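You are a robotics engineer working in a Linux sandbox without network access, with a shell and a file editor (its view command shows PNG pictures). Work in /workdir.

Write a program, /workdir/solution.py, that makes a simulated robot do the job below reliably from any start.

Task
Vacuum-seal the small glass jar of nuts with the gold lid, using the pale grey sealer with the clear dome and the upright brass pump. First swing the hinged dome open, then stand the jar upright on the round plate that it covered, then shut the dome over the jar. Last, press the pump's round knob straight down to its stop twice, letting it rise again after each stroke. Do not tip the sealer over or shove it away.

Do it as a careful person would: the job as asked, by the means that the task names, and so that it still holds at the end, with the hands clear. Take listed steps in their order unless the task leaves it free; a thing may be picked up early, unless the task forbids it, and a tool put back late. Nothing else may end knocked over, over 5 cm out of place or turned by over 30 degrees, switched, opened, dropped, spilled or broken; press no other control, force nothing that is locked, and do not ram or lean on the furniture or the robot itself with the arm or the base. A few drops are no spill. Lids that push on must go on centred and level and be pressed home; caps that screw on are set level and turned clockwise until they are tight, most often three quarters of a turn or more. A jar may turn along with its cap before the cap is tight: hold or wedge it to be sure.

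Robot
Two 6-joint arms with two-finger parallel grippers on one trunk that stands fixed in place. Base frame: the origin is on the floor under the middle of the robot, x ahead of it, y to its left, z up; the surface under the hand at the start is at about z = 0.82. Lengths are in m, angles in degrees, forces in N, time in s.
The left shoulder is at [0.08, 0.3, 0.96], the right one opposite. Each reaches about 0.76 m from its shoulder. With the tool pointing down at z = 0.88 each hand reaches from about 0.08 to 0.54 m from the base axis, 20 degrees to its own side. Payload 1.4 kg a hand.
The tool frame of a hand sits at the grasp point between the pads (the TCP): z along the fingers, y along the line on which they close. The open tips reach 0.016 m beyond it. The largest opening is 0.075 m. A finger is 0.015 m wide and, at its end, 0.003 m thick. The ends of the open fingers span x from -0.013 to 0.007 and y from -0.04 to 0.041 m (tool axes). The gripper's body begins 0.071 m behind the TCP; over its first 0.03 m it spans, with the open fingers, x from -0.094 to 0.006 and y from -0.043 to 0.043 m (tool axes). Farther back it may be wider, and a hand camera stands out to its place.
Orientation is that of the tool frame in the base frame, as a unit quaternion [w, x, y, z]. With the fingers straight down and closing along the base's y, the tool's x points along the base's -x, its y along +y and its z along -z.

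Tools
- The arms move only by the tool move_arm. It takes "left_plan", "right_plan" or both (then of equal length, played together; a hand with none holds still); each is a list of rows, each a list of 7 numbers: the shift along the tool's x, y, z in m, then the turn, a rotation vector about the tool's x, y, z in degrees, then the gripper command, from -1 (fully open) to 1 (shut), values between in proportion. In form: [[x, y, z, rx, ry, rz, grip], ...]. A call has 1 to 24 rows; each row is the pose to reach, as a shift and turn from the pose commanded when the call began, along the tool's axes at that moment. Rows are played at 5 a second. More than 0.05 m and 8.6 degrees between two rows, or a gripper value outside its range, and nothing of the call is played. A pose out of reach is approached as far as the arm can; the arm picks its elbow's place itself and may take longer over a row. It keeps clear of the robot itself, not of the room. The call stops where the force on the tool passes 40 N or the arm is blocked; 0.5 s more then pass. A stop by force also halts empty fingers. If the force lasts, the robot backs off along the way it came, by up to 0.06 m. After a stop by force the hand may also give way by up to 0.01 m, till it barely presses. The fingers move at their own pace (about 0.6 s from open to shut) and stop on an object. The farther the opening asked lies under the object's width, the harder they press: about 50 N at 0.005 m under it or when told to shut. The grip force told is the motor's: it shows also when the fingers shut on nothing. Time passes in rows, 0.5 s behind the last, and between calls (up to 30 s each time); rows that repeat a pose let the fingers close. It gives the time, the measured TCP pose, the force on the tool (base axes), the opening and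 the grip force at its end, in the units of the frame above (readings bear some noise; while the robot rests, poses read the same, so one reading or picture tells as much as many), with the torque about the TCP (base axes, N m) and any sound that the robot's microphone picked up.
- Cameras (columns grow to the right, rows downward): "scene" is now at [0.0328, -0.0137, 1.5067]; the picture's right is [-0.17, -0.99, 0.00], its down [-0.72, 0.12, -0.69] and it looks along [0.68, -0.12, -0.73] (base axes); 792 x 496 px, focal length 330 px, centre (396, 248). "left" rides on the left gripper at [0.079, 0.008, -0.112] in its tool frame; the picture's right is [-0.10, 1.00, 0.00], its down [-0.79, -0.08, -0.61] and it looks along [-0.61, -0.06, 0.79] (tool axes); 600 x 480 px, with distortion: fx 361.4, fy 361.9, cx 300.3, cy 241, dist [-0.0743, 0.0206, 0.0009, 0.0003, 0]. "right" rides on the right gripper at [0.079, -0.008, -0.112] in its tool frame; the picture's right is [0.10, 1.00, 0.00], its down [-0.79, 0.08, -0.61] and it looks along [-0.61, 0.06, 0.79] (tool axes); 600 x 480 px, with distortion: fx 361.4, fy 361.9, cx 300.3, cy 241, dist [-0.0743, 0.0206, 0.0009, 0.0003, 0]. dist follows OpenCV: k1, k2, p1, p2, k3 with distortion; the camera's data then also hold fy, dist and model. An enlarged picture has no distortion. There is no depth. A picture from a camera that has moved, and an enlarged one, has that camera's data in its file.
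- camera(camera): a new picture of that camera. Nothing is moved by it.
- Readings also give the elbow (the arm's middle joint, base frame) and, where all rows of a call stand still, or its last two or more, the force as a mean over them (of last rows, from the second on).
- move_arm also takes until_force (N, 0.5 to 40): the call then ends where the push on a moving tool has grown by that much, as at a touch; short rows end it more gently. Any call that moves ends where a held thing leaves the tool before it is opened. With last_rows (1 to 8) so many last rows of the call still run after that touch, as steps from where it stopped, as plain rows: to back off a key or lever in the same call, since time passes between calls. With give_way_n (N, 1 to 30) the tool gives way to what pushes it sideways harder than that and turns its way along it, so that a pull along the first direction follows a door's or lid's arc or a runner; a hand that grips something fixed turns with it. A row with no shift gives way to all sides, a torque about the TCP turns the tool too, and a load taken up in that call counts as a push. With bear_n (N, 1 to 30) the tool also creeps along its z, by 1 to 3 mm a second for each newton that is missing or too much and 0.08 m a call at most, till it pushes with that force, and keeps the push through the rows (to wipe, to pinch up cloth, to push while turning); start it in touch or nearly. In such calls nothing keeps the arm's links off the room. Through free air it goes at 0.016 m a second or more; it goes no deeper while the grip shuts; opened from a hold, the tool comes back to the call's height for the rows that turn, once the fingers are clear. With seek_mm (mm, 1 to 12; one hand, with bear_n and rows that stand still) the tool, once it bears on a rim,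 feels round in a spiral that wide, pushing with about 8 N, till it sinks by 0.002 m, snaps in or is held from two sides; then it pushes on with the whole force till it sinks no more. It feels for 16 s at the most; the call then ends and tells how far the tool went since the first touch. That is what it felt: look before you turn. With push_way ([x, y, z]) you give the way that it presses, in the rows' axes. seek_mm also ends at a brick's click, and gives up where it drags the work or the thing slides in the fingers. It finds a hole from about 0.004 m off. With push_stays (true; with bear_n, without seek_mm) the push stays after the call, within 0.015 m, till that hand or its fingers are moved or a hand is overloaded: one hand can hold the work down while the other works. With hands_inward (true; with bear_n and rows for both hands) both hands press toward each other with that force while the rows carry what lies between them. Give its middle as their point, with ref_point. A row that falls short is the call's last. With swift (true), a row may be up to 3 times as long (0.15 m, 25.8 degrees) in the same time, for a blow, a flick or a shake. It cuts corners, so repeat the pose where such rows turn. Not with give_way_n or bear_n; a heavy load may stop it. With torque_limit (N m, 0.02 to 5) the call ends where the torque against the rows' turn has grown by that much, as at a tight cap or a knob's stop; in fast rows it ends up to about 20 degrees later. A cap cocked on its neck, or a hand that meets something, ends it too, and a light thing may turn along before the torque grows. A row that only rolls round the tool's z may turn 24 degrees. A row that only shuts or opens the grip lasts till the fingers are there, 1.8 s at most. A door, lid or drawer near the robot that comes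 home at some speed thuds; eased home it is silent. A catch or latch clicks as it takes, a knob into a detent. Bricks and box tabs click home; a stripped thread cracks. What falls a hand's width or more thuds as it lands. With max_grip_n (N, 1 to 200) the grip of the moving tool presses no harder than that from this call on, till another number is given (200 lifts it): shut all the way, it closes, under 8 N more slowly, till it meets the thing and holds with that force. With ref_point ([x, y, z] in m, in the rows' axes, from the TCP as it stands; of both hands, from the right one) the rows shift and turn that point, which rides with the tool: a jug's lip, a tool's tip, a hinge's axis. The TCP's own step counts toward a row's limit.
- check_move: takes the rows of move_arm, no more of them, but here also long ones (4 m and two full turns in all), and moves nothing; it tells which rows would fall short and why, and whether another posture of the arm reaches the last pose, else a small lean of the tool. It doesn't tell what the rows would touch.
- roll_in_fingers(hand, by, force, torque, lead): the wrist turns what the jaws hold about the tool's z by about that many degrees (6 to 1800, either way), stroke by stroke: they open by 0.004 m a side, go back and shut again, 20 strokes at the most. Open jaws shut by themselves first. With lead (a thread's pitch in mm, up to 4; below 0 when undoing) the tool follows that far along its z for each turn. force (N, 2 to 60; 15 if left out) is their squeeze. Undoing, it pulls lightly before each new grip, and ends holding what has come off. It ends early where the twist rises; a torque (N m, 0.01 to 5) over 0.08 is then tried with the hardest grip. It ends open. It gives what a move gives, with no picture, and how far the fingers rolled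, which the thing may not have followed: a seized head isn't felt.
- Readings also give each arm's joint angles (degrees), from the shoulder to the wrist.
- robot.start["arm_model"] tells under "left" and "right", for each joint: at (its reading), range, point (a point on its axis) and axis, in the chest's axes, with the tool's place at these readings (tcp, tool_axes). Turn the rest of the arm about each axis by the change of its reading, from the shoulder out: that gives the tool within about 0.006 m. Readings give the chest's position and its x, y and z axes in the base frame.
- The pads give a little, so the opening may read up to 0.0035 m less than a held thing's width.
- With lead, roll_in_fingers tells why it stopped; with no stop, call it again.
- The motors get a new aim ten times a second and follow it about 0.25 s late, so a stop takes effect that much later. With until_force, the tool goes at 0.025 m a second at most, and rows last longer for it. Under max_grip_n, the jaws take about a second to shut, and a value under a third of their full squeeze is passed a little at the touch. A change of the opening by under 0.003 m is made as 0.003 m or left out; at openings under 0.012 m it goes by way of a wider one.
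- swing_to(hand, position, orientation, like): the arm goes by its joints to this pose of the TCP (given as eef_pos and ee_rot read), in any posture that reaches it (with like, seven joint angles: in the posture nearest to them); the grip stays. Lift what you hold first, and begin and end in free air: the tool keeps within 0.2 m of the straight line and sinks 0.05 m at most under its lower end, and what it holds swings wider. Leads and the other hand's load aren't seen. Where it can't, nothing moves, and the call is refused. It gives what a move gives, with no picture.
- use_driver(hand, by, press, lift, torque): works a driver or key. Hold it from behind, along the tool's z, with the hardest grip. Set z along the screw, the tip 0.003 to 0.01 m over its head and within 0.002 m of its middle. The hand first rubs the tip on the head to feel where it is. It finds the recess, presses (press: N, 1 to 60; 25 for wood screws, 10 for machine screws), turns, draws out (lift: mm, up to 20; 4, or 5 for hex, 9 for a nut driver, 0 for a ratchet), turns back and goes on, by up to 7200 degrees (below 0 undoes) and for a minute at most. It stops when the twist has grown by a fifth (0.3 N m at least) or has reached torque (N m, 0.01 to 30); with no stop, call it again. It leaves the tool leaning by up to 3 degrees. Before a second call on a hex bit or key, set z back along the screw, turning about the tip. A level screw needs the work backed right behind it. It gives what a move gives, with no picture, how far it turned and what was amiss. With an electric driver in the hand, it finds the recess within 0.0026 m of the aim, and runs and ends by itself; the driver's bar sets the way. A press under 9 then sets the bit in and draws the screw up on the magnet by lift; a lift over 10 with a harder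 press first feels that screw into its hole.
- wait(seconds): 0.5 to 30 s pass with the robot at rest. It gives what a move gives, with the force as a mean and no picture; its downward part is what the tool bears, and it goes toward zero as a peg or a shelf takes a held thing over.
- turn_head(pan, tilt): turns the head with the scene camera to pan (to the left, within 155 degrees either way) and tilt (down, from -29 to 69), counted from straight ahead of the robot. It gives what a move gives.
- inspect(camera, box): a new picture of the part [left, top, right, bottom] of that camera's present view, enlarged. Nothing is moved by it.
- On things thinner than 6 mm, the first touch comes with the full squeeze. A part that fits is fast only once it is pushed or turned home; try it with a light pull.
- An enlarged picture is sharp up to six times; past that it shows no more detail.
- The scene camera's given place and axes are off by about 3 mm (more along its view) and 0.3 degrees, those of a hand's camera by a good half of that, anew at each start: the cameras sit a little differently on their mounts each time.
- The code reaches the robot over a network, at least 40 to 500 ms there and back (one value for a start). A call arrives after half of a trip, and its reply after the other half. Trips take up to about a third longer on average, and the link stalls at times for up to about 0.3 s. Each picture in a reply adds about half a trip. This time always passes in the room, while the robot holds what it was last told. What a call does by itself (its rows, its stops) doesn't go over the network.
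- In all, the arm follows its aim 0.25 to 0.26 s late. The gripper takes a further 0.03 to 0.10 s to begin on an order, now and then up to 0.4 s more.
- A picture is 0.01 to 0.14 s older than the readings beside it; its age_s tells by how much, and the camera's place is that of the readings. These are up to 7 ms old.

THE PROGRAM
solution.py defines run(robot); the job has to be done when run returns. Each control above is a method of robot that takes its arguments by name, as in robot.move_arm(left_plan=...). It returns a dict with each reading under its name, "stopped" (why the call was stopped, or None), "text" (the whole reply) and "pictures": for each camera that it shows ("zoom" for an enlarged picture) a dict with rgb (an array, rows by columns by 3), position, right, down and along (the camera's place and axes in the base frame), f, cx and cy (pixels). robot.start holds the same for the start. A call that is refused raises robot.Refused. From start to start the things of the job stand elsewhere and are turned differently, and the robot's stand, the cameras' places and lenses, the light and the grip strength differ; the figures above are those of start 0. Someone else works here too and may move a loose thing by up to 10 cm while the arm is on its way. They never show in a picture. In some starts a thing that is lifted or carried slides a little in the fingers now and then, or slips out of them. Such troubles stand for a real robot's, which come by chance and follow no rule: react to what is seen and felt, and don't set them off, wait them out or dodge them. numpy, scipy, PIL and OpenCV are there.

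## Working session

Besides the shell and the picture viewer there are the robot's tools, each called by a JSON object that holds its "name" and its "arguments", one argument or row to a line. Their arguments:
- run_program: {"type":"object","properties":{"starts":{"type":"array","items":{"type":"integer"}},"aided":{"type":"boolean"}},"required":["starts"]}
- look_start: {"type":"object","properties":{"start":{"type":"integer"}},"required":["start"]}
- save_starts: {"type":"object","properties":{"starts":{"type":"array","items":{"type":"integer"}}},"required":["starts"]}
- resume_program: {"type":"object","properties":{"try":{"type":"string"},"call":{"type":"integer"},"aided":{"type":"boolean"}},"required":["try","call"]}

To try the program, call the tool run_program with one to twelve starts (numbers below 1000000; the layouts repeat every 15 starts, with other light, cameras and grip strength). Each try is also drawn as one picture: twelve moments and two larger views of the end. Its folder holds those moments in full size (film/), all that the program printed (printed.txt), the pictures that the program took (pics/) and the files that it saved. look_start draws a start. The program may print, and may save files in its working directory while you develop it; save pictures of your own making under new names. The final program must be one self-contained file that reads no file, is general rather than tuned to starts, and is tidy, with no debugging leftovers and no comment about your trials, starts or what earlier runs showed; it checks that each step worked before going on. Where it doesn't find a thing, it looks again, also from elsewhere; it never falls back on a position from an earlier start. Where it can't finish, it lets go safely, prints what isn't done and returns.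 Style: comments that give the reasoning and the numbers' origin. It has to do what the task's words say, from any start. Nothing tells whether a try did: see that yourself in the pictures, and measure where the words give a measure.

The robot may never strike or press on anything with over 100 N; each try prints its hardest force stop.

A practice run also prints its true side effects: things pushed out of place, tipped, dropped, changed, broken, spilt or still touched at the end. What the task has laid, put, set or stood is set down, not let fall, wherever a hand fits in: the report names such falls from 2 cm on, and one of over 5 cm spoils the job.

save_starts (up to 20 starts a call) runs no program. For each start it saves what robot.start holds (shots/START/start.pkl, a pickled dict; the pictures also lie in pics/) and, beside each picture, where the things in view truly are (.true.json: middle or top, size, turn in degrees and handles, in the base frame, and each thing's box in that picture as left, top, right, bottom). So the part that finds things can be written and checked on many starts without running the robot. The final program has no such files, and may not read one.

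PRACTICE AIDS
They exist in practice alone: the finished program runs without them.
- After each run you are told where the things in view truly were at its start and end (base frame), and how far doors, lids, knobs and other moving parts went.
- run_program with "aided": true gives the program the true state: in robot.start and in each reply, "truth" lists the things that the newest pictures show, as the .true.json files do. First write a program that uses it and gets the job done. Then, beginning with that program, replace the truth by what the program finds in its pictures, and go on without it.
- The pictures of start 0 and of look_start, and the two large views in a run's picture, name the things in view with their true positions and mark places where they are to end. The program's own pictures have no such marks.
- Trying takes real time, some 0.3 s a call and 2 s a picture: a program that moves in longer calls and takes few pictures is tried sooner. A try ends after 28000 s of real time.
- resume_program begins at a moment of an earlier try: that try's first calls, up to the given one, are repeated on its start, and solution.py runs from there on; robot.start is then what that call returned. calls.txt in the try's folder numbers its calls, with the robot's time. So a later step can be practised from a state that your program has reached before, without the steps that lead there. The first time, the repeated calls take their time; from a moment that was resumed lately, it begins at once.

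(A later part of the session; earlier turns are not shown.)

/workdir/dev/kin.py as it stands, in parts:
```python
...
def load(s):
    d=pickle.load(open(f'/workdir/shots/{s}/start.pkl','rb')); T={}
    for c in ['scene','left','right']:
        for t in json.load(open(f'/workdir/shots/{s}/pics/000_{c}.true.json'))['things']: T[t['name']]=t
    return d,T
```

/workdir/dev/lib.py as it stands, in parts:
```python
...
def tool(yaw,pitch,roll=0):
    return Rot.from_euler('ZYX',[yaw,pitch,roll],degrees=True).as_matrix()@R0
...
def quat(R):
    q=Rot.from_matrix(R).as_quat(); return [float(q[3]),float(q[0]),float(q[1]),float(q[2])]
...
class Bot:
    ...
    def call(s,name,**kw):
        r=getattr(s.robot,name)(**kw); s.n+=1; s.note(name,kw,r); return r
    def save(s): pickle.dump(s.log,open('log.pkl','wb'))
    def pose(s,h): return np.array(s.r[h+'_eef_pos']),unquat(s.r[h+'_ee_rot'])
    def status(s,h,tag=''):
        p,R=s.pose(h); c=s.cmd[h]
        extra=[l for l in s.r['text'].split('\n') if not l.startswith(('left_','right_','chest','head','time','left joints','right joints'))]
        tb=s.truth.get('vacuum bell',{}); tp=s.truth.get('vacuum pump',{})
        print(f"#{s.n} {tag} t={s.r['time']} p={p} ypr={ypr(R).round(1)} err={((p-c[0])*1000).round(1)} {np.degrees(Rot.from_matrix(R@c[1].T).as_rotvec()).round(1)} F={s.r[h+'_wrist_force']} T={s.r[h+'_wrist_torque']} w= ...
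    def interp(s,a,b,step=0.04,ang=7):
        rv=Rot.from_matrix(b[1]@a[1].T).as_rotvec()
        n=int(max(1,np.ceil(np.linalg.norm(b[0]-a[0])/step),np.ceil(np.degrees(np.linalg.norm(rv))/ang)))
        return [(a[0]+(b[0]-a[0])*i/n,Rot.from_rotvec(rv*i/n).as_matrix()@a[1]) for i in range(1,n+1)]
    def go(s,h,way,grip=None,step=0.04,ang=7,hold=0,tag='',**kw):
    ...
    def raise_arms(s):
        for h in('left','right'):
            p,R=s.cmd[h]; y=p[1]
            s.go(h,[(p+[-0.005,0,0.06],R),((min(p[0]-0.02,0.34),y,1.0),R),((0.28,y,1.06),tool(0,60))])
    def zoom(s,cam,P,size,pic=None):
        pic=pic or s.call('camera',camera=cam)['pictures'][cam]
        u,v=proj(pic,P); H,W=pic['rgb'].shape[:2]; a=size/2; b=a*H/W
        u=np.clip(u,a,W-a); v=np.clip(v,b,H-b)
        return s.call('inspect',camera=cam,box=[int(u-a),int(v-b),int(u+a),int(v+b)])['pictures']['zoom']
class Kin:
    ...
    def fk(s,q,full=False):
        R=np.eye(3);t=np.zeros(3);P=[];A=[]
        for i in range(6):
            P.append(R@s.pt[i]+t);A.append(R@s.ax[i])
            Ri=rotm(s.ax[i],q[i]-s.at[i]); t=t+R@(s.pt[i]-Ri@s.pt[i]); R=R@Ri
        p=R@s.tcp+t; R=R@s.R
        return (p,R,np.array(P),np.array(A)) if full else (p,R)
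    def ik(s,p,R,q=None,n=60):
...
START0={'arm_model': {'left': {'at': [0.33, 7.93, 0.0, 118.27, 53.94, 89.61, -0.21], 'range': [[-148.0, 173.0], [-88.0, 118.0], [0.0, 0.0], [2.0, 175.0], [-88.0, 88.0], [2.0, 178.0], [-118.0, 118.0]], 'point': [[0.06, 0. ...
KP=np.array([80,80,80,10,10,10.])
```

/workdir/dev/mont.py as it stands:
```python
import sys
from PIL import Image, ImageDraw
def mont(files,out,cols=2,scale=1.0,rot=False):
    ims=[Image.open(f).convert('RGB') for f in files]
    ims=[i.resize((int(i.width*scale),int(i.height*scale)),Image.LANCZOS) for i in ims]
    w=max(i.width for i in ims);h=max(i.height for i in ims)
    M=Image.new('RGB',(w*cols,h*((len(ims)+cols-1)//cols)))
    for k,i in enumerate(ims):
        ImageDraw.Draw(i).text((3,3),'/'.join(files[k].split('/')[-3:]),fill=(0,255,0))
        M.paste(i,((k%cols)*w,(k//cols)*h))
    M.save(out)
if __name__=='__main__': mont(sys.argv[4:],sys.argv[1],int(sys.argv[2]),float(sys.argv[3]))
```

```bash
cd /workdir; cut -c1-330 runs/006_start0/printed.txt | sed -e "s/stop=None//" -e 's/w=0.0 g=.... dome=-0.0//' | head -16;  P=runs/006_start0/pics;  python3 dev/mont.py pics/a.png 4 0.5 $(ls $P/*right.png | tail -n 12 | head -8)
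```

```text
True
#3  t=133.4 p=[ 0.5965 -0.1465  1.096 ] ypr=[15.7 37.5  0.2] err=[-1.8  0.7  2.4] [ 0.3 -0.4 -0.3] F=[-6.8, -1.6, -5.1] T=[0.02, -0.08, -0.02]  pump=-0.0  []
#4 F4 t=135.0 p=[ 0.5997 -0.1468  1.072 ] ypr=[15.7 37.9 -0. ] err=[13.9  3.9 31.5] [ 1.8 -6.5 -0.1] F=[7.3, 2.6, 8.1] T=[-0.01, -0.01, -0.06]  pump=-0.0  []
#5    later t=135.0 p=[ 0.5997 -0.1468  1.072 ] ypr=[15.7 37.9 -0. ] err=[13.9  3.9 31.5] [ 1.8 -6.5 -0.1] F=[7.3, 2.6, 8.1] T=[-0.01, -0.01, -0.06]  pump=-0.0  ['taken']
#6 F8 t=136.7 p=[ 0.5972 -0.1471  1.063 ] ypr=[15.5 38.4 -0.2] err=[27.2  8.1 60.9] [  3.3 -12.4  -0.2] F=[-1.7, -0.3, 5.4] T=[0.04, -0.12, -0.01]  pump=0.0071  []
#7    later t=136.7 p=[ 0.5972 -0.1471  1.063 ] ypr=[15.5 38.4 -0.2] err=[27.2  8.1 60.9] [  3.3 -12.4  -0.2] F=[-1.7, -0.3, 5.4] T=[0.04, -0.12, -0.01]  pump=0.0071  ['taken']
#8 F10 t=138.2 p=[ 0.5967 -0.1471  1.0513] ypr=[15.5 38.7 -0.1] err=[36.4 10.9 72.7] [  4.2 -15.4  -0.2] F=[3.7, 1.2, 10.6] T=[-0.02, 0.01, -0.01]  pump=0.0181  []
#9    later t=138.2 p=[ 0.5967 -0.1471  1.0513] ypr=[15.5 38.7 -0.1] err=[36.4 10.9 72.7] [  4.2 -15.4  -0.2] F=[3.7, 1.2, 10.6] T=[-0.02, 0.01, -0.01]  pump=0.018  ['taken']
#10 F12 t=140.3 p=[ 0.6129 -0.1432  1.0694] ypr=[15.4 31.9 -0.2] err=[ 63.7  17.9 116.4] [  6.9 -25.2  -0.3] F=[2.0, 0.4, 1.2] T=[0.03, -0.05, 0.01]  pump=-0.0 stop=stopped in row 2 (right hand): the arm was blocked (hand on something outside); the commanded pose is now the measured one ['stops so far: 1', 
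#11    later t=140.3 p=[ 0.6129 -0.1432  1.0694] ypr=[15.4 31.9 -0.2] err=[0. 0. 0.] [0. 0. 0.] F=[2.0, 0.4, 1.2] T=[0.03, -0.05, 0.01]  pump=-0.0  ['taken']
#12 F14 t=143.9 p=[ 0.6    -0.147   1.0704] ypr=[15.4 35.8 -0.3] err=[ 57.5  16.  112. ] [  6.7 -24.7  -0.3] F=[-0.9, -0.6, 4.6] T=[0.09, -0.11, -0.02]  pump=0.0007 stop=stopped in row 10 (right hand): the arm was blocked (hand on something outside); the commanded pose is now the measured one ['stops so far
#13    later t=143.9 p=[ 0.6    -0.147   1.0704] ypr=[15.4 35.8 -0.3] err=[0. 0. 0.] [0. 0. 0.] F=[-0.9, -0.6, 4.6] T=[0.09, -0.11, -0.02]  pump=0.0005  ['taken']
#14 F16 t=147.0 p=[ 0.5061 -0.1745  0.9305] ypr=[15.3 70.7 -0.8] err=[-26.6  -8.7 -16.6] [-1.9  5.8  0.2] F=[1.1, 0.9, 2.8] T=[-0.04, 0.01, -0.03]  pump=-0.0  ['stops so far: 2']
#15    later t=147.0 p=[ 0.5061 -0.1745  0.9305] ypr=[15.3 70.7 -0.8] err=[-26.6  -8.7 -16.6] [-1.9  5.8  0.2] F=[1.1, 0.9, 2.8] T=[-0.04, 0.01, -0.03]  pump=-0.0  ['taken']
#16 F18 t=149.2 p=[ 0.4759 -0.1827  0.8671] ypr=[14.6 75.1 -1.4] err=[-35.1 -10.7 -17.9] [-2.3  6.7  0.1] F=[6.4, 3.1, 1.2] T=[-0.06, 0.03, -0.03]  pump=-0.0  ['stops so far: 2']
#17    later t=149.2 p=[ 0.4759 -0.1827  0.8671] ypr=[14.6 75.1 -1.4] err=[-35.1 -10.7 -17.9] [-2.3  6.7  0.1] F=[6.4, 3.1, 1.2] T=[-0.06, 0.03, -0.03]  pump=-0.0  ['taken']
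```

View /workdir/pics/a.png

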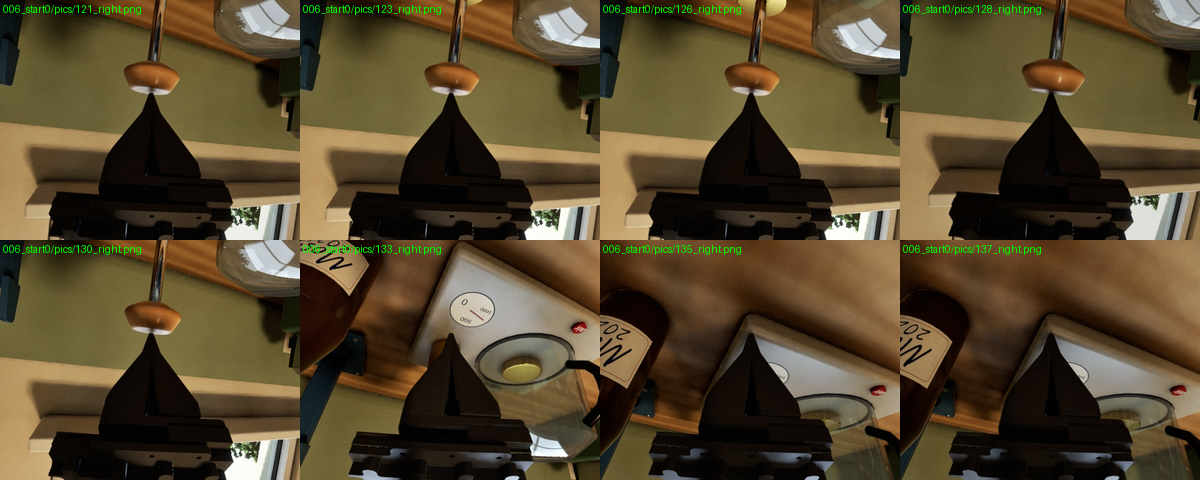

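```bash
cd /workdir; cat > dev/e6.py <<'E'
def run(robot):
    B=Bot(robot)
    try:
        B.call('camera',camera='scene')
        k=Kin(START0,'right')
        pv=np.array(B.truth['vacuum bell']['pivot']); pl=pv+[-0.088,0,-0.012]
        br=lambda p,y:np.degrees(np.arctan2(p[1]-y,p[0]-0.06))
        kn=pl+[0.02,-0.125,0.216]; Rk=tool(br(kn,-0.3),8)
        tip=np.array([0.007,0,-0.008])
        top=kn-Rk@tip
        def reset():
            p,R=B.pose('right'); w=(np.r_[p[:2],max(p[2],top[2])+0.04],R)
            r=B.call('swing_to',hand='right',position=list(top+[0,0,0.04]),orientation=quat(Rk)); B.cmd['right']=(top+[0,0,0.04],Rk)
            B.go('right',[(top+[0,0,0.0],Rk)],grip=0.85,hold=3,step=0.01)
        def cmd(depth,F):
            q,e=k.ik(top-[0,0,depth],Rk)
            p,R,P,A=k.fk(q,True); J=np.cross(A,p+R@tip-P)
            return k.fk(q+(J@[0,0,-F])/KP)
        def look():
            B.call('camera',camera='right'); B.status('right','   later')
        reset(); look()
        down=[cmd(0,F) for F in (2,4,6)]+[cmd(d,7+d/0.065*10) for d in np.linspace(0,0.065,7)]+[cmd(0.065,19)]
        B.go('right',down+[down[-1]]*6+down[::-2]+[(top+[0,0,0.02],Rk)],step=0.049,ang=8.5,tag='holdtest'); look()
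        reset(); look()
        B.zoom('scene',pl+[-0.06,-0.125,0],100)
        for i in range(3):
            R=B.cmd['right'][1]
            r=B.call('move_arm',right_plan=[[0,0,0,0,0,0,0.85]]*16,bear_n=18,push_way=list(R.T@[0,0,-1]),push_stays=True); B.status('right','bear'); look()
            if r['stopped']: break
        B.call('wait',seconds=1); look()
        r=B.call('swing_to',hand='right',position=list(top+[-0.02,0,0.06]),orientation=quat(Rk)); B.cmd['right']=(top+[-0.02,0,0.06],Rk)
        B.go('right',[((0.28,-0.3,1.15),tool(0,30))])
        B.zoom('scene',pl+[-0.06,-0.125,0],100)
    finally: B.save()
E
cat dev/lib.py dev/e6.py > solution.py
```

```text
(no output)
```

{"name": "resume_program", "arguments": {
  "try": "005_start0",
  "call": 92,
  "aided": true
}}

```text
start 0: the program ran to its end; ended at 162 s after 22 calls; force stops 0; side effects: dry jar lid was pushed out of place; picture: runs/007_start0/film.png
truly, at the start (base frame, m): vacuum bell middle [0.582, -0.02, 0.925], turned to -0.0 degrees (shut 0.0, open 88.0); nut jar middle [0.434, 0.225, 0.864], turned -150.0 degrees; vacuum bell plate top [0.586, -0.02, 0.85], turned -90.0 degrees; vacuum pump middle [0.606, -0.145, 1.026], slid to -0.0 (shut 0.0, open 0.065); crown cap middle [0.419, -0.315, 0.823], turned 90.0 degrees; crown cap middle [0.409, -0.27, 0.823], turned 90.0 degrees; crown cap middle [0.418, -0.36, 0.823], turned 90.0 degrees; crown cap middle [0.417, -0.405, 0.823], turned 90.0 degrees; uncapped cider bottle middle [0.53, -0.285, 0.915], turned -90.0 degrees; candle mould middle [0.43, 0.35, 0.865], turned 90.0 degrees; uncapped cider bottle middle [0.53, -0.36, 0.915], turned -90.0 degrees; nut jar lid middle [0.434, 0.225, 0.905], turned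 -150.0 degrees; beeswax cake middle [0.42, 0.445, 0.831], turned 90.0 degrees; beeswax cake middle [0.42, 0.52, 0.831], turned 90.0 degrees; vent button middle [0.486, -0.02, 0.852], slid to -0.0 (shut 0.0, open 0.003); jar vacuum bell middle [0.576, -0.06, 0.89], turned -90.0 degrees
truly, at the end (base frame, m): vacuum bell middle [0.582, -0.02, 0.925], turned to -0.0 degrees (shut 0.0, open 88.0); nut jar middle [0.434, 0.225, 0.864], turned -150.0 degrees; vacuum bell plate top [0.586, -0.02, 0.85], turned -90.0 degrees; vacuum pump middle [0.606, -0.145, 1.026], slid to -0.0 (shut 0.0, open 0.065); candle mould middle [0.43, 0.35, 0.865], turned 90.0 degrees; beeswax cake middle [0.42, 0.445, 0.831], turned 90.0 degrees; beeswax cake middle [0.42, 0.52, 0.831], turned 90.0 degrees; crown cap middle [0.409, -0.27, 0.823], turned 90.0 degrees; crown cap middle [0.419, -0.315, 0.823], turned 90.0 degrees; crown cap middle [0.418, -0.36, 0.823], turned 90.0 degrees; uncapped cider bottle middle [0.53, -0.285, 0.915], turned -90.0 degrees; uncapped cider bottle middle [0.53, -0.36, 0.915], turned -90.0 degrees; crown cap middle [0.417, -0.405, 0.823], turned 90.0 degrees; wax tap middle [0.637, 0.412, 1.003], turned to 0.0 degrees (shut 0.0, open 90.0); apple pulp cake middle [0.42, -0.57, 0.845], turned 90.0 degrees; crown capper lever middle [0.709, -0.33, 1.173], turned to 0.0 degrees (shut 0.0, open 72.0)
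truly, parts that move: vacuum bell turns from 0 (shut) to 88 (open) degrees: -0 at the start, -0 to -0 on the way, -0 at the end; vacuum pump slides from 0 (shut) to 65 (open) mm: -0 at the start, -0 to 15.7 on the way, -0 at the end; vent button slides from 0 (shut) to 3 (open) mm: -0 at the start, -0 to -0 on the way, -0 at the end; crown capper lever turns from 0 (shut) to 72 (open) degrees: 0 at the start, 0 to 0 on the way, 0 at the end; wax tap turns from 0 (shut) to 90 (open) degrees: 0 at the start, 0 to 0 on the way, 0 at the end
.0 stop=None ['taken']
#5 holdtest t=139.9 p=[ 0.6117 -0.1427  1.0471] ypr=[15.8 10.2  0.1] err=[24.3  7.6 83.1] [  4.2 -14.5  -0. ] F=[-4.1, -0.5, 5.4] T=[0.02, -0.1, 0.0] w=0.006 g=0.2 dome=-0.0 pump=0.0157 stop=None []
#6 holdtest t=141.3 p=[ 0.6143 -0.14    1.0744] ypr=[16.   9.8  0.2] err=[ -0.3   2.6 -17.4] [-0.3  1.8  0.1] F=[-3.6, -1.4, -2.5] T=[0.09, -0.09, 0.01] w=0.006 g=0.0 dome=-0.0 pump=-0.0 stop=None []
#7    later t=141.3 p=[ 0.6143 -0.14    1.0744] ypr=[16.   9.8  0.2] err=[ -0.3   2.6 -17.4] [-0.3  1.8  0.1] F=[-3.6, -1.4, -2.5] T=[0.09, -0.09, 0.01] w=0.006 g=0.0 dome=-0.0 pump=-0.0 stop=None ['taken']
#9  t=145.0 p=[ 0.613  -0.1422  1.079 ] ypr=[15.9  7.7  0.2] err=[-1.6  0.4  7.2] [ 0.3 -0.3  0. ] F=[0.6, 0.5, 2.1] T=[0.02, 0.07, 0.0] w=0.006 g=0.2 dome=-0.0 pump=-0.0 stop=None []
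#10    later t=145.0 p=[ 0.613  -0.1422  1.079 ] ypr=[15.9  7.7  0.2] err=[-1.6  0.4  7.2] [ 0.3 -0.3  0. ] F=[0.6, 0.5, 2.1] T=[0.02, 0.07, 0.0] w=0.006 g=0.2 dome=-0.0 pump=-0.0 stop=None ['taken']
#13 bear t=150.2 p=[ 0.6216 -0.1393  1.0641] ypr=[15.9 -3.3  0.2] err=[ 7.   3.3 -7.7] [  3.3 -10.8   0.1] F=[-3.4, -1.0, 6.6] T=[-0.04, 0.31, 0.02] w=0.006 g=0.1 dome=-0.0 pump=0.0 stop=None []
#14    later t=150.2 p=[ 0.6216 -0.1393  1.0641] ypr=[15.9 -3.3  0.2] err=[ 7.   3.3 -7.7] [  3.3 -10.8   0.1] F=[-3.4, -1.0, 6.6] T=[-0.04, 0.31, 0.02] w=0.006 g=0.1 dome=-0.0 pump=0.0 stop=None ['taken']
#15 bear t=154.9 p=[ 0.6259 -0.138   1.0754] ypr=[ 15.9 -17.8   0.1] err=[11.3  4.6  3.6] [  7.1 -24.8   0. ] F=[-1.7, 0.2, 3.4] T=[-0.03, 0.25, 0.05] w=0.006 g=1.1 dome=-0.0 pump=-0.0 stop=stopped in row 16 (right hand): the arm was blocked (hand on something outside); the commanded pose is now the measured one ['stops so far: 1', 'stopped in row 16 (right hand): the arm was blocked (hand on something outside); the commanded pose is now the measured one']
#16    later t=154.9 p=[ 0.6259 -0.138   1.0754] ypr=[ 15.9 -17.8   0.1] err=[11.3  4.6  3.6] [  7.1 -24.8   0. ] F=[-1.7, 0.2, 3.4] T=[-0.03, 0.25, 0.05] w=0.006 g=1.1 dome=-0.0 pump=-0.0 stop=None ['taken']
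#18    later t=157.0 p=[ 0.6259 -0.138   1.0756] ypr=[ 15.9 -17.8   0.1] err=[11.3  4.6  3.8] [  7.1 -24.8   0. ] F=[-1.8, -0.1, 3.0] T=[0.03, 0.04, -0.05] w=0.006 g=0.1 dome=-0.0 pump=-0.0 stop=None ['taken']
#20  t=161.2 p=[ 0.2818 -0.3013  1.1464] ypr=[-0.3 29.7  0.1] err=[ 1.8 -1.3 -3.6] [ 0.1 -0.3 -0.4] F=[1.2, -1.1, -1.9] T=[0.0, -0.14, -0.05] w=0.006 g=0.0 dome=-0.0 pump=-0.0 stop=None ['stops so far: 1']
```

```bash
cd /workdir; P=runs/007_start0/pics; ls $P/*.png | tail -14 | xargs -n1 basename | tr '\n' ' '; python3 dev/mont.py pics/a.png 2 0.8 $(ls $P/*zoom.png | tail -n 2) $(ls $P/*right.png | tail -n 6 | head -2); python3 -c "
import pickle
L=pickle.load(open('runs/007_start0/log.pkl','rb'))
print(L[5][2]['text'])
for r in L[5][1]['right_plan']: print([round(x,3) for x in r])
"
```

```text
116_right.png 117_scene.png 120_right.png 124_right.png 127_right.png 128_scene.png 129_zoom.png 131_right.png 134_right.png 136_right.png 139_scene.png 140_zoom.png time: 139.9
left_eef_pos: [0.2811, 0.3021, 1.0583]
left_ee_rot: [0.261, 0.0, 0.965, 0.003]
left_wrist_force: [-0.5, 0.2, -1.7]
left_wrist_torque: [0.02, -0.06, 0.0]
left_gripper_width: 0.075
left_finger_force: 0.0
left_joint angles: [-0.4, -26.3, 0.0, 108.8, 67.3, 90.2, -0.4]
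left_elbow: [-0.0371, 0.2992, 1.197]
right_eef_pos: [0.6117, -0.1427, 1.0471]
right_ee_rot: [0.635, -0.105, 0.76, 0.089]
right_wrist_force: [-4.1, -0.5, 5.4]
right_wrist_torque: [0.02, -0.1, 0.0]
right_gripper_width: 0.006
right_finger_force: 0.2
right_joint angles: [15.9, 18.7, 0.0, 102.8, -21.2, 90.0, 0.1]
right_elbow: [0.1609, -0.271, 1.21]
right joints allow a turn about the tool's z of: [120.0, -120.0]
chest position: [-0.0004, 0.0002, 0.96]
chest axes: [[1.0, 0.0, 0.0003], [0.0, 1.0, 0.0], [-0.0003, 0.0, 1.0]]
head pan, tilt: [-0.1, 50.0]
[0.024, -0.0, -0.001, 0.001, 4.006, 0.002, 0.85]
[0.047, 0.0, -0.003, 0.0, 8.013, 0.004, 0.85]
[0.07, 0.0, -0.007, 0.0, 12.021, 0.006, 0.85]
[0.081, 0.0, -0.009, 0.0, 14.025, 0.007, 0.85]
[0.111, 0.0, -0.013, 0.0, 17.348, 0.009, 0.85]
[0.139, 0.0, -0.018, 0.001, 20.66, 0.011, 0.85]
[0.168, 0.0, -0.025, -0.001, 23.966, 0.012, 0.85]
[0.195, 0.0, -0.032, -0.001, 27.257, 0.014, 0.85]
[0.222, 0.0, -0.041, -0.001, 30.534, 0.015, 0.85]
[0.248, 0.0, -0.05, -0.001, 33.796, 0.017, 0.85]
[0.266, 0.0, -0.063, -0.001, 37.772, 0.019, 0.85]
[0.266, 0.0, -0.063, -0.001, 37.772, 0.019, 0.85]
[0.266, 0.0, -0.063, -0.001, 37.772, 0.019, 0.85]
[0.266, 0.0, -0.063, -0.001, 37.772, 0.019, 0.85]
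[0.266, 0.0, -0.063, -0.001, 37.772, 0.019, 0.85]
[0.266, 0.0, -0.063, -0.001, 37.772, 0.019, 0.85]
[0.266, 0.0, -0.063, -0.001, 37.772, 0.019, 0.85]
[0.266, 0.0, -0.063, -0.001, 37.772, 0.019, 0.85]
[0.244, 0.0, -0.052, -0.001, 34.153, 0.017, 0.85]
[0.222, 0.0, -0.041, -0.001, 30.534, 0.015, 0.85]
[0.195, 0.0, -0.033, -0.001, 27.25, 0.014, 0.85]
[0.168, 0.0, -0.025, -0.001, 23.966, 0.012, 0.85]
[0.139, 0.0, -0.019, -0.0, 20.657, 0.01, 0.85]
[0.111, 0.0, -0.013, 0.0, 17.348, 0.009, 0.85]
```

View /workdir/pics/a.png

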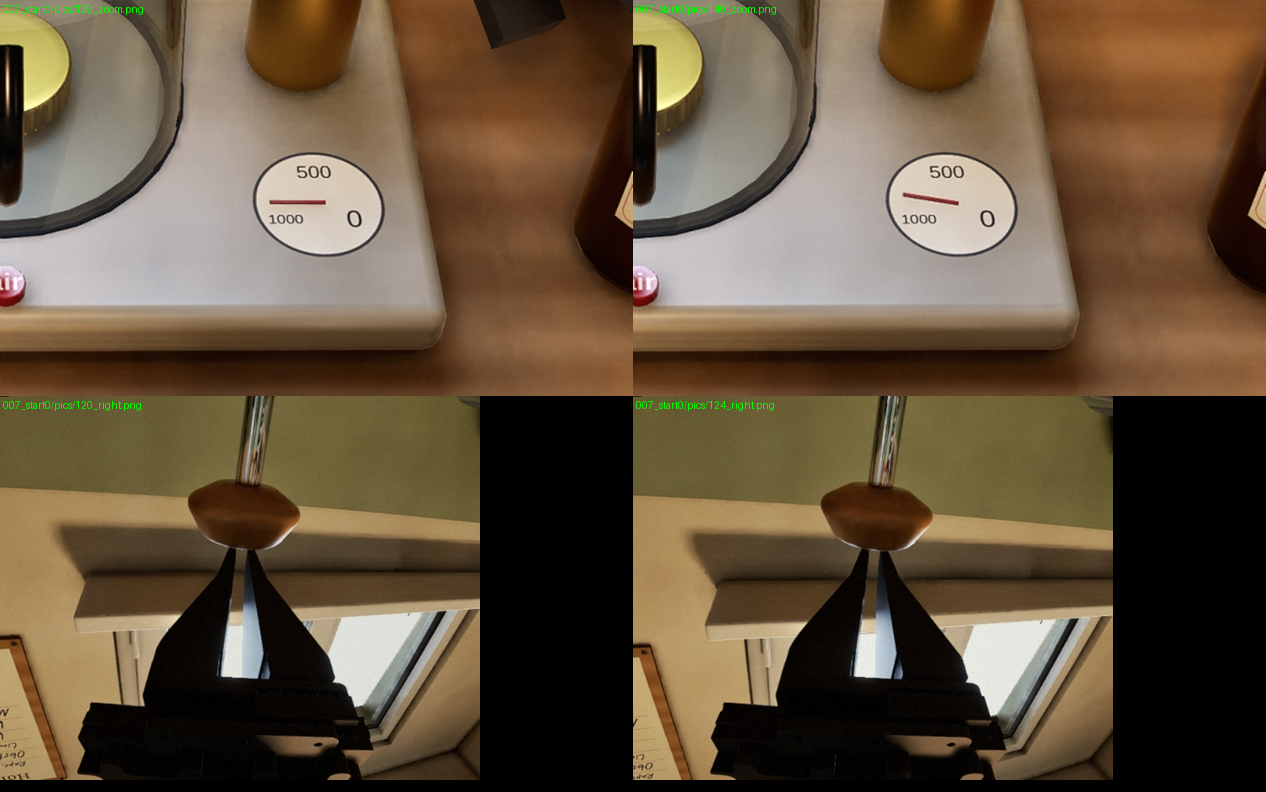

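```bash
cd /workdir; cat > dev/e7.py <<'E'
def run(robot):
    B=Bot(robot)
    B.status=lambda *a:None
    try:
        B.raise_arms()
        B.call('turn_head',pan=0,tilt=50)
        pic=B.call('camera',camera='scene')['pictures']['scene']
        pv=np.array(B.truth['vacuum bell']['pivot']); pl=pv+[-0.088,0,-0.012]
        jar=np.array(B.truth['nut jar']['centre']); jar[2]=0.865
        B.zoom('scene',pl+[-0.0,-0.04,0.06],pic['f']*0.62,pic)
        B.zoom('scene',jar,132,pic)
        br=lambda p,y:np.degrees(np.arctan2(p[1]-y,p[0]-0.06))
        hd=pl+[-0.101,0,0.065]
        park=((0.28,-0.3,1.06),tool(0,60))
        B.go('right',[((min(0.33,hd[0]-0.11),hd[1]-0.05,1.06),tool(10,50)),(hd+[-0.08,0,0.05],tool(0,40))],hold=1)
        B.call('camera',camera='right')
        B.go('right',[(hd+[-0.04,0,0.01],tool(0,25))],hold=1)
        B.call('camera',camera='right')
        kn=pl+[0.02,-0.125,0.216]; Rk=tool(br(kn,-0.3),12)
        B.go('right',[(hd+[-0.07,0,0.05],tool(0,30)),(hd+[-0.06,-0.06,0.18],tool(10,25)),(kn-Rk[:,2]*0.04+[0,0,0.02],Rk)],hold=1,grip=0.85)
        B.call('camera',camera='right')
        B.go('right',[(kn+Rk[:,2]*0.01+[0,0,0.025],Rk)],hold=1)
        B.call('camera',camera='right')
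        B.go('right',[((0.33,-0.2,1.12),tool(15,40))],grip=-1)
        for h,y in(('right',-0.3),('left',0.3)):
            r=np.hypot(jar[0]-0.06,jar[1]-y); b=br(jar,y)
            R=tool(b,float(np.interp(r,[0.55,0.70],[45,32]))); u=np.array([np.cos(np.radians(b)),np.sin(np.radians(b)),0])
            if r>=0.36:
                far=jar-0.11*u+[0,0,0.09]
                B.go(h,[(far+[-0.02,0,0.08],R),(far,R)],hold=1)
                B.call('camera',camera=h)
                B.go(h,[(jar-0.065*u+[0,0,0.025],R)],hold=1,step=0.02)
                B.call('camera',camera=h)
                B.go(h,[(far+[-0.02,0,0.08],R)])
            B.go(h,[((0.28,y,1.06),tool(0,60))])
        print([ (i,e[2]['stopped']) for i,e in enumerate(B.log) if e[2]['stopped'] or 'reach' in e[2]['text']])
    finally: B.save()
E
cat dev/lib.py dev/e7.py > solution.py
```

```text
(no output)
```

{"name": "run_program", "arguments": {
  "starts": [1,3,4,6,11,14],
  "aided": true
}}

```text
start 1: the program ran to its end; ended at 33 s after 27 calls; force stops 0; side effects: none; picture: runs/008_start1/film.png
truly, at the start (base frame, m): vacuum bell middle [0.657, -0.07, 0.925], turned to -0.0 degrees (shut 0.0, open 88.0); nut jar middle [0.478, 0.122, 0.864], turned -77.0 degrees; vacuum bell plate top [0.661, -0.07, 0.85], turned -90.0 degrees; vacuum pump middle [0.681, -0.195, 1.026], slid to -0.0 (shut 0.0, open 0.065); candle mould middle [0.48, 0.3, 0.865], turned 90.0 degrees; crown cap middle [0.459, -0.32, 0.823], turned 90.0 degrees; crown cap middle [0.469, -0.365, 0.823], turned 90.0 degrees; beeswax cake middle [0.47, 0.395, 0.831], turned 90.0 degrees; crown cap middle [0.468, -0.41, 0.823], turned 90.0 degrees; crown cap middle [0.467, -0.455, 0.823], turned 90.0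 degrees; uncapped cider bottle middle [0.58, -0.335, 0.915], turned -90.0 degrees; beeswax cake middle [0.47, 0.47, 0.831], turned 90.0 degrees; nut jar lid middle [0.478, 0.122, 0.905], turned -77.0 degrees; uncapped cider bottle middle [0.58, -0.41, 0.915], turned -90.0 degrees; press bench crown cap drawer middle [0.548, 0.393, 0.688], slid to 0.0 (shut 0.0, open 0.344); vent button middle [0.561, -0.07, 0.852], slid to -0.0 (shut 0.0, open 0.003)
truly, at the end (base frame, m): vacuum bell middle [0.657, -0.07, 0.925], turned to -0.0 degrees (shut 0.0, open 88.0); nut jar middle [0.478, 0.122, 0.864], turned -77.0 degrees; vacuum bell plate top [0.661, -0.07, 0.85], turned -90.0 degrees; vacuum pump middle [0.681, -0.195, 1.026], slid to -0.0 (shut 0.0, open 0.065); candle mould middle [0.48, 0.3, 0.865], turned 90.0 degrees; crown cap middle [0.459, -0.32, 0.823], turned 90.0 degrees; crown cap middle [0.469, -0.365, 0.823], turned 90.0 degrees; nut jar lid middle [0.478, 0.122, 0.905], turned -77.0 degrees; beeswax cake middle [0.47, 0.395, 0.831], turned 90.0 degrees; crown cap middle [0.468, -0.41, 0.823], turned 90.0 degrees; crown cap middle [0.467, -0.455, 0.823], turned 90.0 degrees; beeswax cake middle [0.47, 0.47, 0.831], turned 90.0 degrees; uncapped cider bottle middle [0.58, -0.335, 0.915], turned -90.0 degrees; uncapped cider bottle middle [0.58, -0.41, 0.915], turned -90.0 degrees; wax tap middle [0.687, 0.362, 1.003], turned to 0.0 degrees (shut 0.0, open 90.0); vent button middle [0.561, -0.07, 0.852], slid to -0.0 (shut 0.0, open 0.003)
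truly, parts that move: vacuum bell turns from 0 (shut) to 88 (open) degrees: -0 at the start, -0 to -0 on the way, -0 at the end; vacuum pump slides from 0 (shut) to 65 (open) mm: -0 at the start, -0 to -0 on the way, -0 at the end; press bench crown cap drawer slides from 0 (shut) to 344 (open) mm: 0 at the start, 0 to 0 on the way, 0 at the end; vent button slides from 0 (shut) to 3 (open) mm: -0 at the start, -0 to -0 on the way, -0 at the end; press bench candle drawer slides from 0 (shut) to 344 (open) mm: 0 at the start, 0 to 0 on the way, 0 at the end; wax tap turns from 0 (shut) to 90 (open) degrees: 0 at the start, 0 to 0 on the way, 0 at the end; crown capper lever turns from 0 (shut) to 72 (open) degrees: 0 at the start, 0 to 0 on the way, 0 at the end
[]

start 3: the program ran to its end; ended at 33 s after 27 calls; force stops 0; side effects: none; picture: runs/008_start3/film.png
truly, at the start (base frame, m): vacuum bell middle [0.486, -0.08, 0.925], turned to -0.0 degrees (shut 0.0, open 88.0); nut jar middle [0.514, 0.141, 0.864], turned -36.0 degrees; vacuum bell plate top [0.49, -0.08, 0.85], turned -90.0 degrees; vacuum pump middle [0.51, -0.205, 1.026], slid to -0.0 (shut 0.0, open 0.065); crown cap middle [0.409, -0.37, 0.823], turned 90.0 degrees; beeswax cake middle [0.42, 0.345, 0.831], turned 90.0 degrees; crown cap middle [0.419, -0.415, 0.823], turned 90.0 degrees; candle mould middle [0.43, 0.25, 0.865], turned 90.0 degrees; uncapped cider bottle middle [0.53, -0.385, 0.915], turned -90.0 degrees; beeswax cake middle [0.42, 0.42, 0.831], turned 90.0 degrees; crown cap middle [0.418, -0.46, 0.823], turned 90.0 degrees; jar vacuum bell middle [0.48, -0.12, 0.89], turned -90.0 degrees; uncapped cider bottle middle [0.53, -0.46, 0.915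], turned -90.0 degrees; vent button middle [0.39, -0.08, 0.852], slid to -0.0 (shut 0.0, open 0.003); nut jar lid middle [0.514, 0.141, 0.905], turned -36.0 degrees; press bench candle drawer middle [0.498, -0.133, 0.688], slid to 0.0 (shut 0.0, open 0.344)
truly, at the end (base frame, m): vacuum bell middle [0.486, -0.08, 0.925], turned to -0.0 degrees (shut 0.0, open 88.0); nut jar middle [0.514, 0.141, 0.864], turned -36.0 degrees; vacuum bell plate top [0.49, -0.08, 0.85], turned -90.0 degrees; vacuum pump middle [0.51, -0.205, 1.026], slid to -0.0 (shut 0.0, open 0.065); candle mould middle [0.43, 0.25, 0.865], turned 90.0 degrees; beeswax cake middle [0.42, 0.345, 0.831], turned 90.0 degrees; crown cap middle [0.409, -0.37, 0.823], turned 90.0 degrees; beeswax cake middle [0.42, 0.42, 0.831], turned 90.0 degrees; crown cap middle [0.419, -0.415, 0.823], turned 90.0 degrees; uncapped cider bottle middle [0.53, -0.385, 0.915], turned -90.0 degrees; crown cap middle [0.418, -0.46, 0.823], turned 90.0 degrees; nut jar lid middle [0.514, 0.141, 0.905], turned -36.0 degrees; vent button middle [0.39, -0.08, 0.852], slid to -0.0 (shut 0.0, open 0.003); crown cap middle [0.417, -0.505, 0.823], turned 90.0 degrees; uncapped cider bottle middle [0.53, -0.46, 0.915], turned -90.0 degrees; jar vacuum bell middle [0.48, -0.12, 0.89], turned -90.0 degrees
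truly, parts that move: vacuum bell turns from 0 (shut) to 88 (open) degrees: -0 at the start, -0 to -0 on the way, -0 at the end; vacuum pump slides from 0 (shut) to 65 (open) mm: -0 at the start, -0 to -0 on the way, -0 at the end; vent button slides from 0 (shut) to 3 (open) mm: -0 at the start, -0 to -0 on the way, -0 at the end; press bench candle drawer slides from 0 (shut) to 344 (open) mm: 0 at the start, 0 to 0 on the way, 0 at the end; wax tap turns from 0 (shut) to 90 (open) degrees: 0 at the start, 0 to 0 on the way, 0 at the end; crown capper lever turns from 0 (shut) to 72 (open) degrees: 0 at the start, 0 to 0 on the way, 0 at the end; press bench crown cap drawer slides from 0 (shut) to 344 (open) mm: 0 at the start, 0 to 0 on the way, 0 at the end; wax melter dial turns from 0 (shut) to 160 (open) degrees: 0 at the start, 0 to 0 on the way, 0 at the end
[]

start 4: the program ran to its end; ended at 28 s after 22 calls; force stops 0; side effects: none; picture: runs/008_start4/film.png
truly, at the start (base frame, m): vacuum bell middle [0.536, -0.07, 0.925], turned to -0.0 degrees (shut 0.0, open 88.0); nut jar middle [0.345, 0.181, 0.864], turned -117.0 degrees; vacuum bell plate top [0.54, -0.07, 0.85], turned -90.0 degrees; vacuum pump middle [0.56, -0.195, 1.026], slid to -0.0 (shut 0.0, open 0.065); candle mould middle [0.38, 0.3, 0.865], turned 90.0 degrees; crown cap middle [0.359, -0.32, 0.823], turned 90.0 degrees; crown cap middle [0.369, -0.365, 0.823], turned 90.0 degrees; beeswax cake middle [0.37, 0.395, 0.831], turned 90.0 degrees; nut jar lid middle [0.345, 0.181, 0.905], turned -117.0 degrees; crown cap middle [0.368, -0.41, 0.823], turned 90.0 degrees; crown cap middle [0.367, -0.455, 0.823], turned 90.0 degrees; uncapped cider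 bottle middle [0.48, -0.335, 0.915], turned -90.0 degrees; beeswax cake middle [0.37, 0.47, 0.831], turned 90.0 degrees; uncapped cider bottle middle [0.48, -0.41, 0.915], turned -90.0 degrees; press bench crown cap drawer middle [0.448, 0.393, 0.688], slid to 0.0 (shut 0.0, open 0.344); wax melter dial middle [0.62, 0.446, 0.895], turned to 0.0 degrees (shut 0.0, open 160.0)
truly, at the end (base frame, m): vacuum bell middle [0.536, -0.07, 0.925], turned to -0.0 degrees (shut 0.0, open 88.0); nut jar middle [0.345, 0.181, 0.864], turned -117.0 degrees; vacuum bell plate top [0.54, -0.07, 0.85], turned -90.0 degrees; vacuum pump middle [0.56, -0.195, 1.026], slid to -0.0 (shut 0.0, open 0.065); nut jar lid middle [0.345, 0.181, 0.905], turned -117.0 degrees; candle mould middle [0.38, 0.3, 0.865], turned 90.0 degrees; crown cap middle [0.359, -0.32, 0.823], turned 90.0 degrees; beeswax cake middle [0.37, 0.395, 0.831], turned 90.0 degrees; crown cap middle [0.369, -0.365, 0.823], turned 90.0 degrees; uncapped cider bottle middle [0.48, -0.335, 0.915], turned -90.0 degrees; crown cap middle [0.368, -0.41, 0.823], turned 90.0 degrees; uncapped cider bottle middle [0.48, -0.41, 0.915], turned -90.0 degrees; beeswax cake middle [0.37, 0.47, 0.831], turned 90.0 degrees; crown cap middle [0.367, -0.455, 0.823], turned 90.0 degrees; wax tap middle [0.587, 0.362, 1.003], turned to 0.0 degrees (shut 0.0, open 90.0); vent button middle [0.44, -0.07, 0.852], slid to -0.0 (shut 0.0, open 0.003)
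truly, parts that move: vacuum bell turns from 0 (shut) to 88 (open) degrees: -0 at the start, -0 to -0 on the way, -0 at the end; vacuum pump slides from 0 (shut) to 65 (open) mm: -0 at the start, -0 to -0 on the way, -0 at the end; press bench crown cap drawer slides from 0 (shut) to 344 (open) mm: 0 at the start, 0 to 0 on the way, 0 at the end; wax melter dial turns from 0 (shut) to 160 (open) degrees: 0 at the start, 0 to 0 on the way, 0 at the end; vent button slides from 0 (shut) to 3 (open) mm: -0 at the start, -0 to -0 on the way, -0 at the end; wax tap turns from 0 (shut) to 90 (open) degrees: 0 at the start, 0 to 0 on the way, 0 at the end; press bench candle drawer slides from 0 (shut) to 344 (open) mm: 0 at the start, 0 to 0 on the way, 0 at the end; crown capper lever turns from 0 (shut) to 72 (open) degrees: 0 at the start, 0 to 0 on the way, 0 at the end
[]

start 6: the program ran to its end; ended at 33 s after 27 calls; force stops 0; side effects: none; picture: runs/008_start6/film.png
truly, at the start (base frame, m): vacuum bell middle [0.535, -0.12, 0.925], turned to -0.0 degrees (shut 0.0, open 88.0); nut jar middle [0.36, 0.027, 0.864], turned 90.0 degrees; vacuum bell plate top [0.539, -0.12, 0.85], turned -90.0 degrees; vacuum pump middle [0.559, -0.245, 1.026], slid to -0.0 (shut 0.0, open 0.065); crown cap middle [0.409, -0.37, 0.823], turned 90.0 degrees; crown cap middle [0.419, -0.415, 0.823], turned 90.0 degrees; beeswax cake middle [0.42, 0.345, 0.831], turned 90.0 degrees; candle mould middle [0.43, 0.25, 0.865], turned 90.0 degrees; uncapped cider bottle middle [0.53, -0.385, 0.915], turned -90.0 degrees; crown cap middle [0.418, -0.46, 0.823], turned 90.0 degrees; vent button middle [0.439, -0.12, 0.852], slid to -0.0 (shut 0.0,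 open 0.003); jar vacuum bell middle [0.529, -0.16, 0.89], turned -90.0 degrees; uncapped cider bottle middle [0.53, -0.46, 0.915], turned -90.0 degrees; crown cap middle [0.417, -0.505, 0.823], turned 90.0 degrees; press bench candle drawer middle [0.498, -0.133, 0.688], slid to 0.0 (shut 0.0, open 0.344); nut jar lid middle [0.36, 0.027, 0.905], turned 90.0 degrees
truly, at the end (base frame, m): vacuum bell middle [0.535, -0.12, 0.925], turned to -0.0 degrees (shut 0.0, open 88.0); nut jar middle [0.36, 0.027, 0.864], turned 90.0 degrees; vacuum bell plate top [0.539, -0.12, 0.85], turned -90.0 degrees; vacuum pump middle [0.559, -0.245, 1.026], slid to -0.0 (shut 0.0, open 0.065); candle mould middle [0.43, 0.25, 0.865], turned 90.0 degrees; beeswax cake middle [0.42, 0.345, 0.831], turned 90.0 degrees; crown cap middle [0.409, -0.37, 0.823], turned 90.0 degrees; beeswax cake middle [0.42, 0.42, 0.831], turned 90.0 degrees; crown cap middle [0.419, -0.415, 0.823], turned 90.0 degrees; uncapped cider bottle middle [0.53, -0.385, 0.915], turned -90.0 degrees; vent button middle [0.439, -0.12, 0.852], slid to -0.0 (shut 0.0, open 0.003); crown cap middle [0.418, -0.46, 0.823], turned 90.0 degrees; nut jar lid middle [0.36, 0.027, 0.905], turned 90.0 degrees; uncapped cider bottle middle [0.53, -0.46, 0.915], turned -90.0 degrees; crown cap middle [0.417, -0.505, 0.823], turned 90.0 degrees; jar vacuum bell middle [0.529, -0.16, 0.89], turned -90.0 degrees
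truly, parts that move: vacuum bell turns from 0 (shut) to 88 (open) degrees: -0 at the start, -0 to -0 on the way, -0 at the end; vacuum pump slides from 0 (shut) to 65 (open) mm: -0 at the start, -0 to -0 on the way, -0 at the end; vent button slides from 0 (shut) to 3 (open) mm: -0 at the start, -0 to -0 on the way, -0 at the end; press bench candle drawer slides from 0 (shut) to 344 (open) mm: 0 at the start, 0 to 0 on the way, 0 at the end; wax tap turns from 0 (shut) to 90 (open) degrees: 0 at the start, 0 to 0 on the way, 0 at the end; crown capper lever turns from 0 (shut) to 72 (open) degrees: 0 at the start, 0 to 0 on the way, 0 at the end; wax melter dial turns from 0 (shut) to 160 (open) degrees: 0 at the start, 0 to 0 on the way, 0 at the end; press bench crown cap drawer slides from 0 (shut) to 344 (open) mm: 0 at the start, 0 to 0 on the way, 0 at the end
[]

start 11: the program ran to its end; ended at 35 s after 27 calls; force stops 0; side effects: none; picture: runs/008_start11/film.png
truly, at the start (base frame, m): vacuum bell middle [0.569, -0.02, 0.925], turned to -0.0 degrees (shut 0.0, open 88.0); nut jar middle [0.487, 0.241, 0.864], turned -150.0 degrees; vacuum pump middle [0.593, -0.145, 1.026], slid to -0.0 (shut 0.0, open 0.065); crown cap middle [0.459, -0.27, 0.823], turned 90.0 degrees; crown cap middle [0.469, -0.315, 0.823], turned 90.0 degrees; candle mould middle [0.48, 0.35, 0.865], turned 90.0 degrees; crown cap middle [0.468, -0.36, 0.823], turned 90.0 degrees; nut jar lid middle [0.487, 0.241, 0.905], turned -150.0 degrees; crown cap middle [0.467, -0.405, 0.823], turned 90.0 degrees; beeswax cake middle [0.47, 0.445, 0.831], turned 90.0 degrees; uncapped cider bottle middle [0.58, -0.285, 0.915], turned -90.0 degrees;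 uncapped cider bottle middle [0.58, -0.36, 0.915], turned -90.0 degrees; beeswax cake middle [0.47, 0.52, 0.831], turned 90.0 degrees; apple pulp cake middle [0.47, -0.57, 0.845], turned 90.0 degrees; press bench crown cap drawer middle [0.548, 0.442, 0.688], slid to 0.0 (shut 0.0, open 0.344); jar vacuum bell middle [0.563, -0.06, 0.89], turned -90.0 degrees
truly, at the end (base frame, m): vacuum bell middle [0.569, -0.02, 0.925], turned to -0.0 degrees (shut 0.0, open 88.0); nut jar middle [0.487, 0.241, 0.864], turned -150.0 degrees; vacuum bell plate top [0.573, -0.02, 0.85], turned -90.0 degrees; vacuum pump middle [0.593, -0.145, 1.026], slid to -0.0 (shut 0.0, open 0.065); nut jar lid middle [0.487, 0.241, 0.905], turned -150.0 degrees; candle mould middle [0.48, 0.35, 0.865], turned 90.0 degrees; crown cap middle [0.459, -0.27, 0.823], turned 90.0 degrees; crown cap middle [0.469, -0.315, 0.823], turned 90.0 degrees; crown cap middle [0.468, -0.36, 0.823], turned 90.0 degrees; crown cap middle [0.467, -0.405, 0.823], turned 90.0 degrees; beeswax cake middle [0.47, 0.445, 0.831], turned 90.0 degrees; uncapped cider bottle middle [0.58, -0.285, 0.915], turned -90.0 degrees; uncapped cider bottle middle [0.58, -0.36, 0.915], turned -90.0 degrees; beeswax cake middle [0.47, 0.52, 0.831], turned 90.0 degrees; apple pulp cake middle [0.47, -0.57, 0.845], turned 90.0 degrees; vent button middle [0.473, -0.02, 0.852], slid to -0.0 (shut 0.0, open 0.003)
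truly, parts that move: vacuum bell turns from 0 (shut) to 88 (open) degrees: -0 at the start, -0 to -0 on the way, -0 at the end; vacuum pump slides from 0 (shut) to 65 (open) mm: -0 at the start, -0 to -0 on the way, -0 at the end; press bench crown cap drawer slides from 0 (shut) to 344 (open) mm: 0 at the start, 0 to 0 on the way, 0 at the end; vent button slides from 0 (shut) to 3 (open) mm: -0 at the start, -0 to -0 on the way, -0 at the end; press bench tool drawer slides from 0 (shut) to 344 (open) mm: 0 at the start, 0 to 0 on the way, 0 at the end; wax tap turns from 0 (shut) to 90 (open) degrees: 0 at the start, 0 to 0 on the way, 0 at the end; press bench candle drawer slides from 0 (shut) to 344 (open) mm: 0 at the start, 0 to 0 on the way, 0 at the end; crown capper lever turns from 0 (shut) to 72 (open) degrees: 0 at the start, 0 to 0 on the way, 0 at the end
[]

start 14: the program ran to its end; ended at 32 s after 27 calls; force stops 0; side effects: none; picture: runs/008_start14/film.png
truly, at the start (base frame, m): vacuum bell middle [0.586, -0.165, 0.925], turned to -0.0 degrees (shut 0.0, open 88.0); nut jar middle [0.473, 0.063, 0.864], turned -141.0 degrees; vacuum bell plate top [0.59, -0.165, 0.85], turned -90.0 degrees; vacuum pump middle [0.61, -0.29, 1.026], slid to -0.0 (shut 0.0, open 0.065); beeswax cake middle [0.52, 0.345, 0.831], turned 90.0 degrees; candle mould middle [0.53, 0.25, 0.865], turned 90.0 degrees; crown cap middle [0.509, -0.37, 0.823], turned 90.0 degrees; vent button middle [0.49, -0.165, 0.852], slid to -0.0 (shut 0.0, open 0.003); beeswax cake middle [0.52, 0.42, 0.831], turned 90.0 degrees; crown cap middle [0.518, -0.46, 0.823], turned 90.0 degrees; jar vacuum bell middle [0.58, -0.205, 0.89], turned -90.0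 degrees; crown cap middle [0.517, -0.505, 0.823], turned 90.0 degrees; uncapped cider bottle middle [0.63, -0.385, 0.915], turned -90.0 degrees; nut jar lid middle [0.473, 0.063, 0.905], turned -141.0 degrees; uncapped cider bottle middle [0.63, -0.46, 0.915], turned -90.0 degrees; press bench crown cap drawer middle [0.598, 0.343, 0.688], slid to 0.0 (shut 0.0, open 0.344)
truly, at the end (base frame, m): vacuum bell middle [0.586, -0.165, 0.925], turned to -0.0 degrees (shut 0.0, open 88.0); nut jar middle [0.473, 0.063, 0.864], turned -141.0 degrees; vacuum bell plate top [0.59, -0.165, 0.85], turned -90.0 degrees; vacuum pump middle [0.61, -0.29, 1.026], slid to -0.0 (shut 0.0, open 0.065); candle mould middle [0.53, 0.25, 0.865], turned 90.0 degrees; vent button middle [0.49, -0.165, 0.852], slid to -0.0 (shut 0.0, open 0.003); beeswax cake middle [0.52, 0.345, 0.831], turned 90.0 degrees; nut jar lid middle [0.473, 0.063, 0.905], turned -141.0 degrees; crown cap middle [0.509, -0.37, 0.823], turned 90.0 degrees; beeswax cake middle [0.52, 0.42, 0.831], turned 90.0 degrees; crown cap middle [0.519, -0.415, 0.823], turned 90.0 degrees; crown cap middle [0.518, -0.46, 0.823], turned 90.0 degrees; jar vacuum bell middle [0.58, -0.205, 0.89], turned -90.0 degrees; crown cap middle [0.517, -0.505, 0.823], turned 90.0 degrees; uncapped cider bottle middle [0.63, -0.385, 0.915], turned -90.0 degrees; uncapped cider bottle middle [0.63, -0.46, 0.915], turned -90.0 degrees
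truly, parts that move: vacuum bell turns from 0 (shut) to 88 (open) degrees: -0 at the start, -0 to -0 on the way, -0 at the end; vacuum pump slides from 0 (shut) to 65 (open) mm: -0 at the start, -0 to -0 on the way, -0 at the end; vent button slides from 0 (shut) to 3 (open) mm: -0 at the start, -0 to -0 on the way, -0 at the end; press bench crown cap drawer slides from 0 (shut) to 344 (open) mm: 0 at the start, 0 to 0 on the way, 0 at the end; press bench candle drawer slides from 0 (shut) to 344 (open) mm: 0 at the start, 0 to 0 on the way, 0 at the end; crown capper lever turns from 0 (shut) to 72 (open) degrees: 0 at the start, 0 to 0 on the way, 0 at the end; wax tap turns from 0 (shut) to 90 (open) degrees: 0 at the start, 0 to 0 on the way, 0 at the end
[]
```

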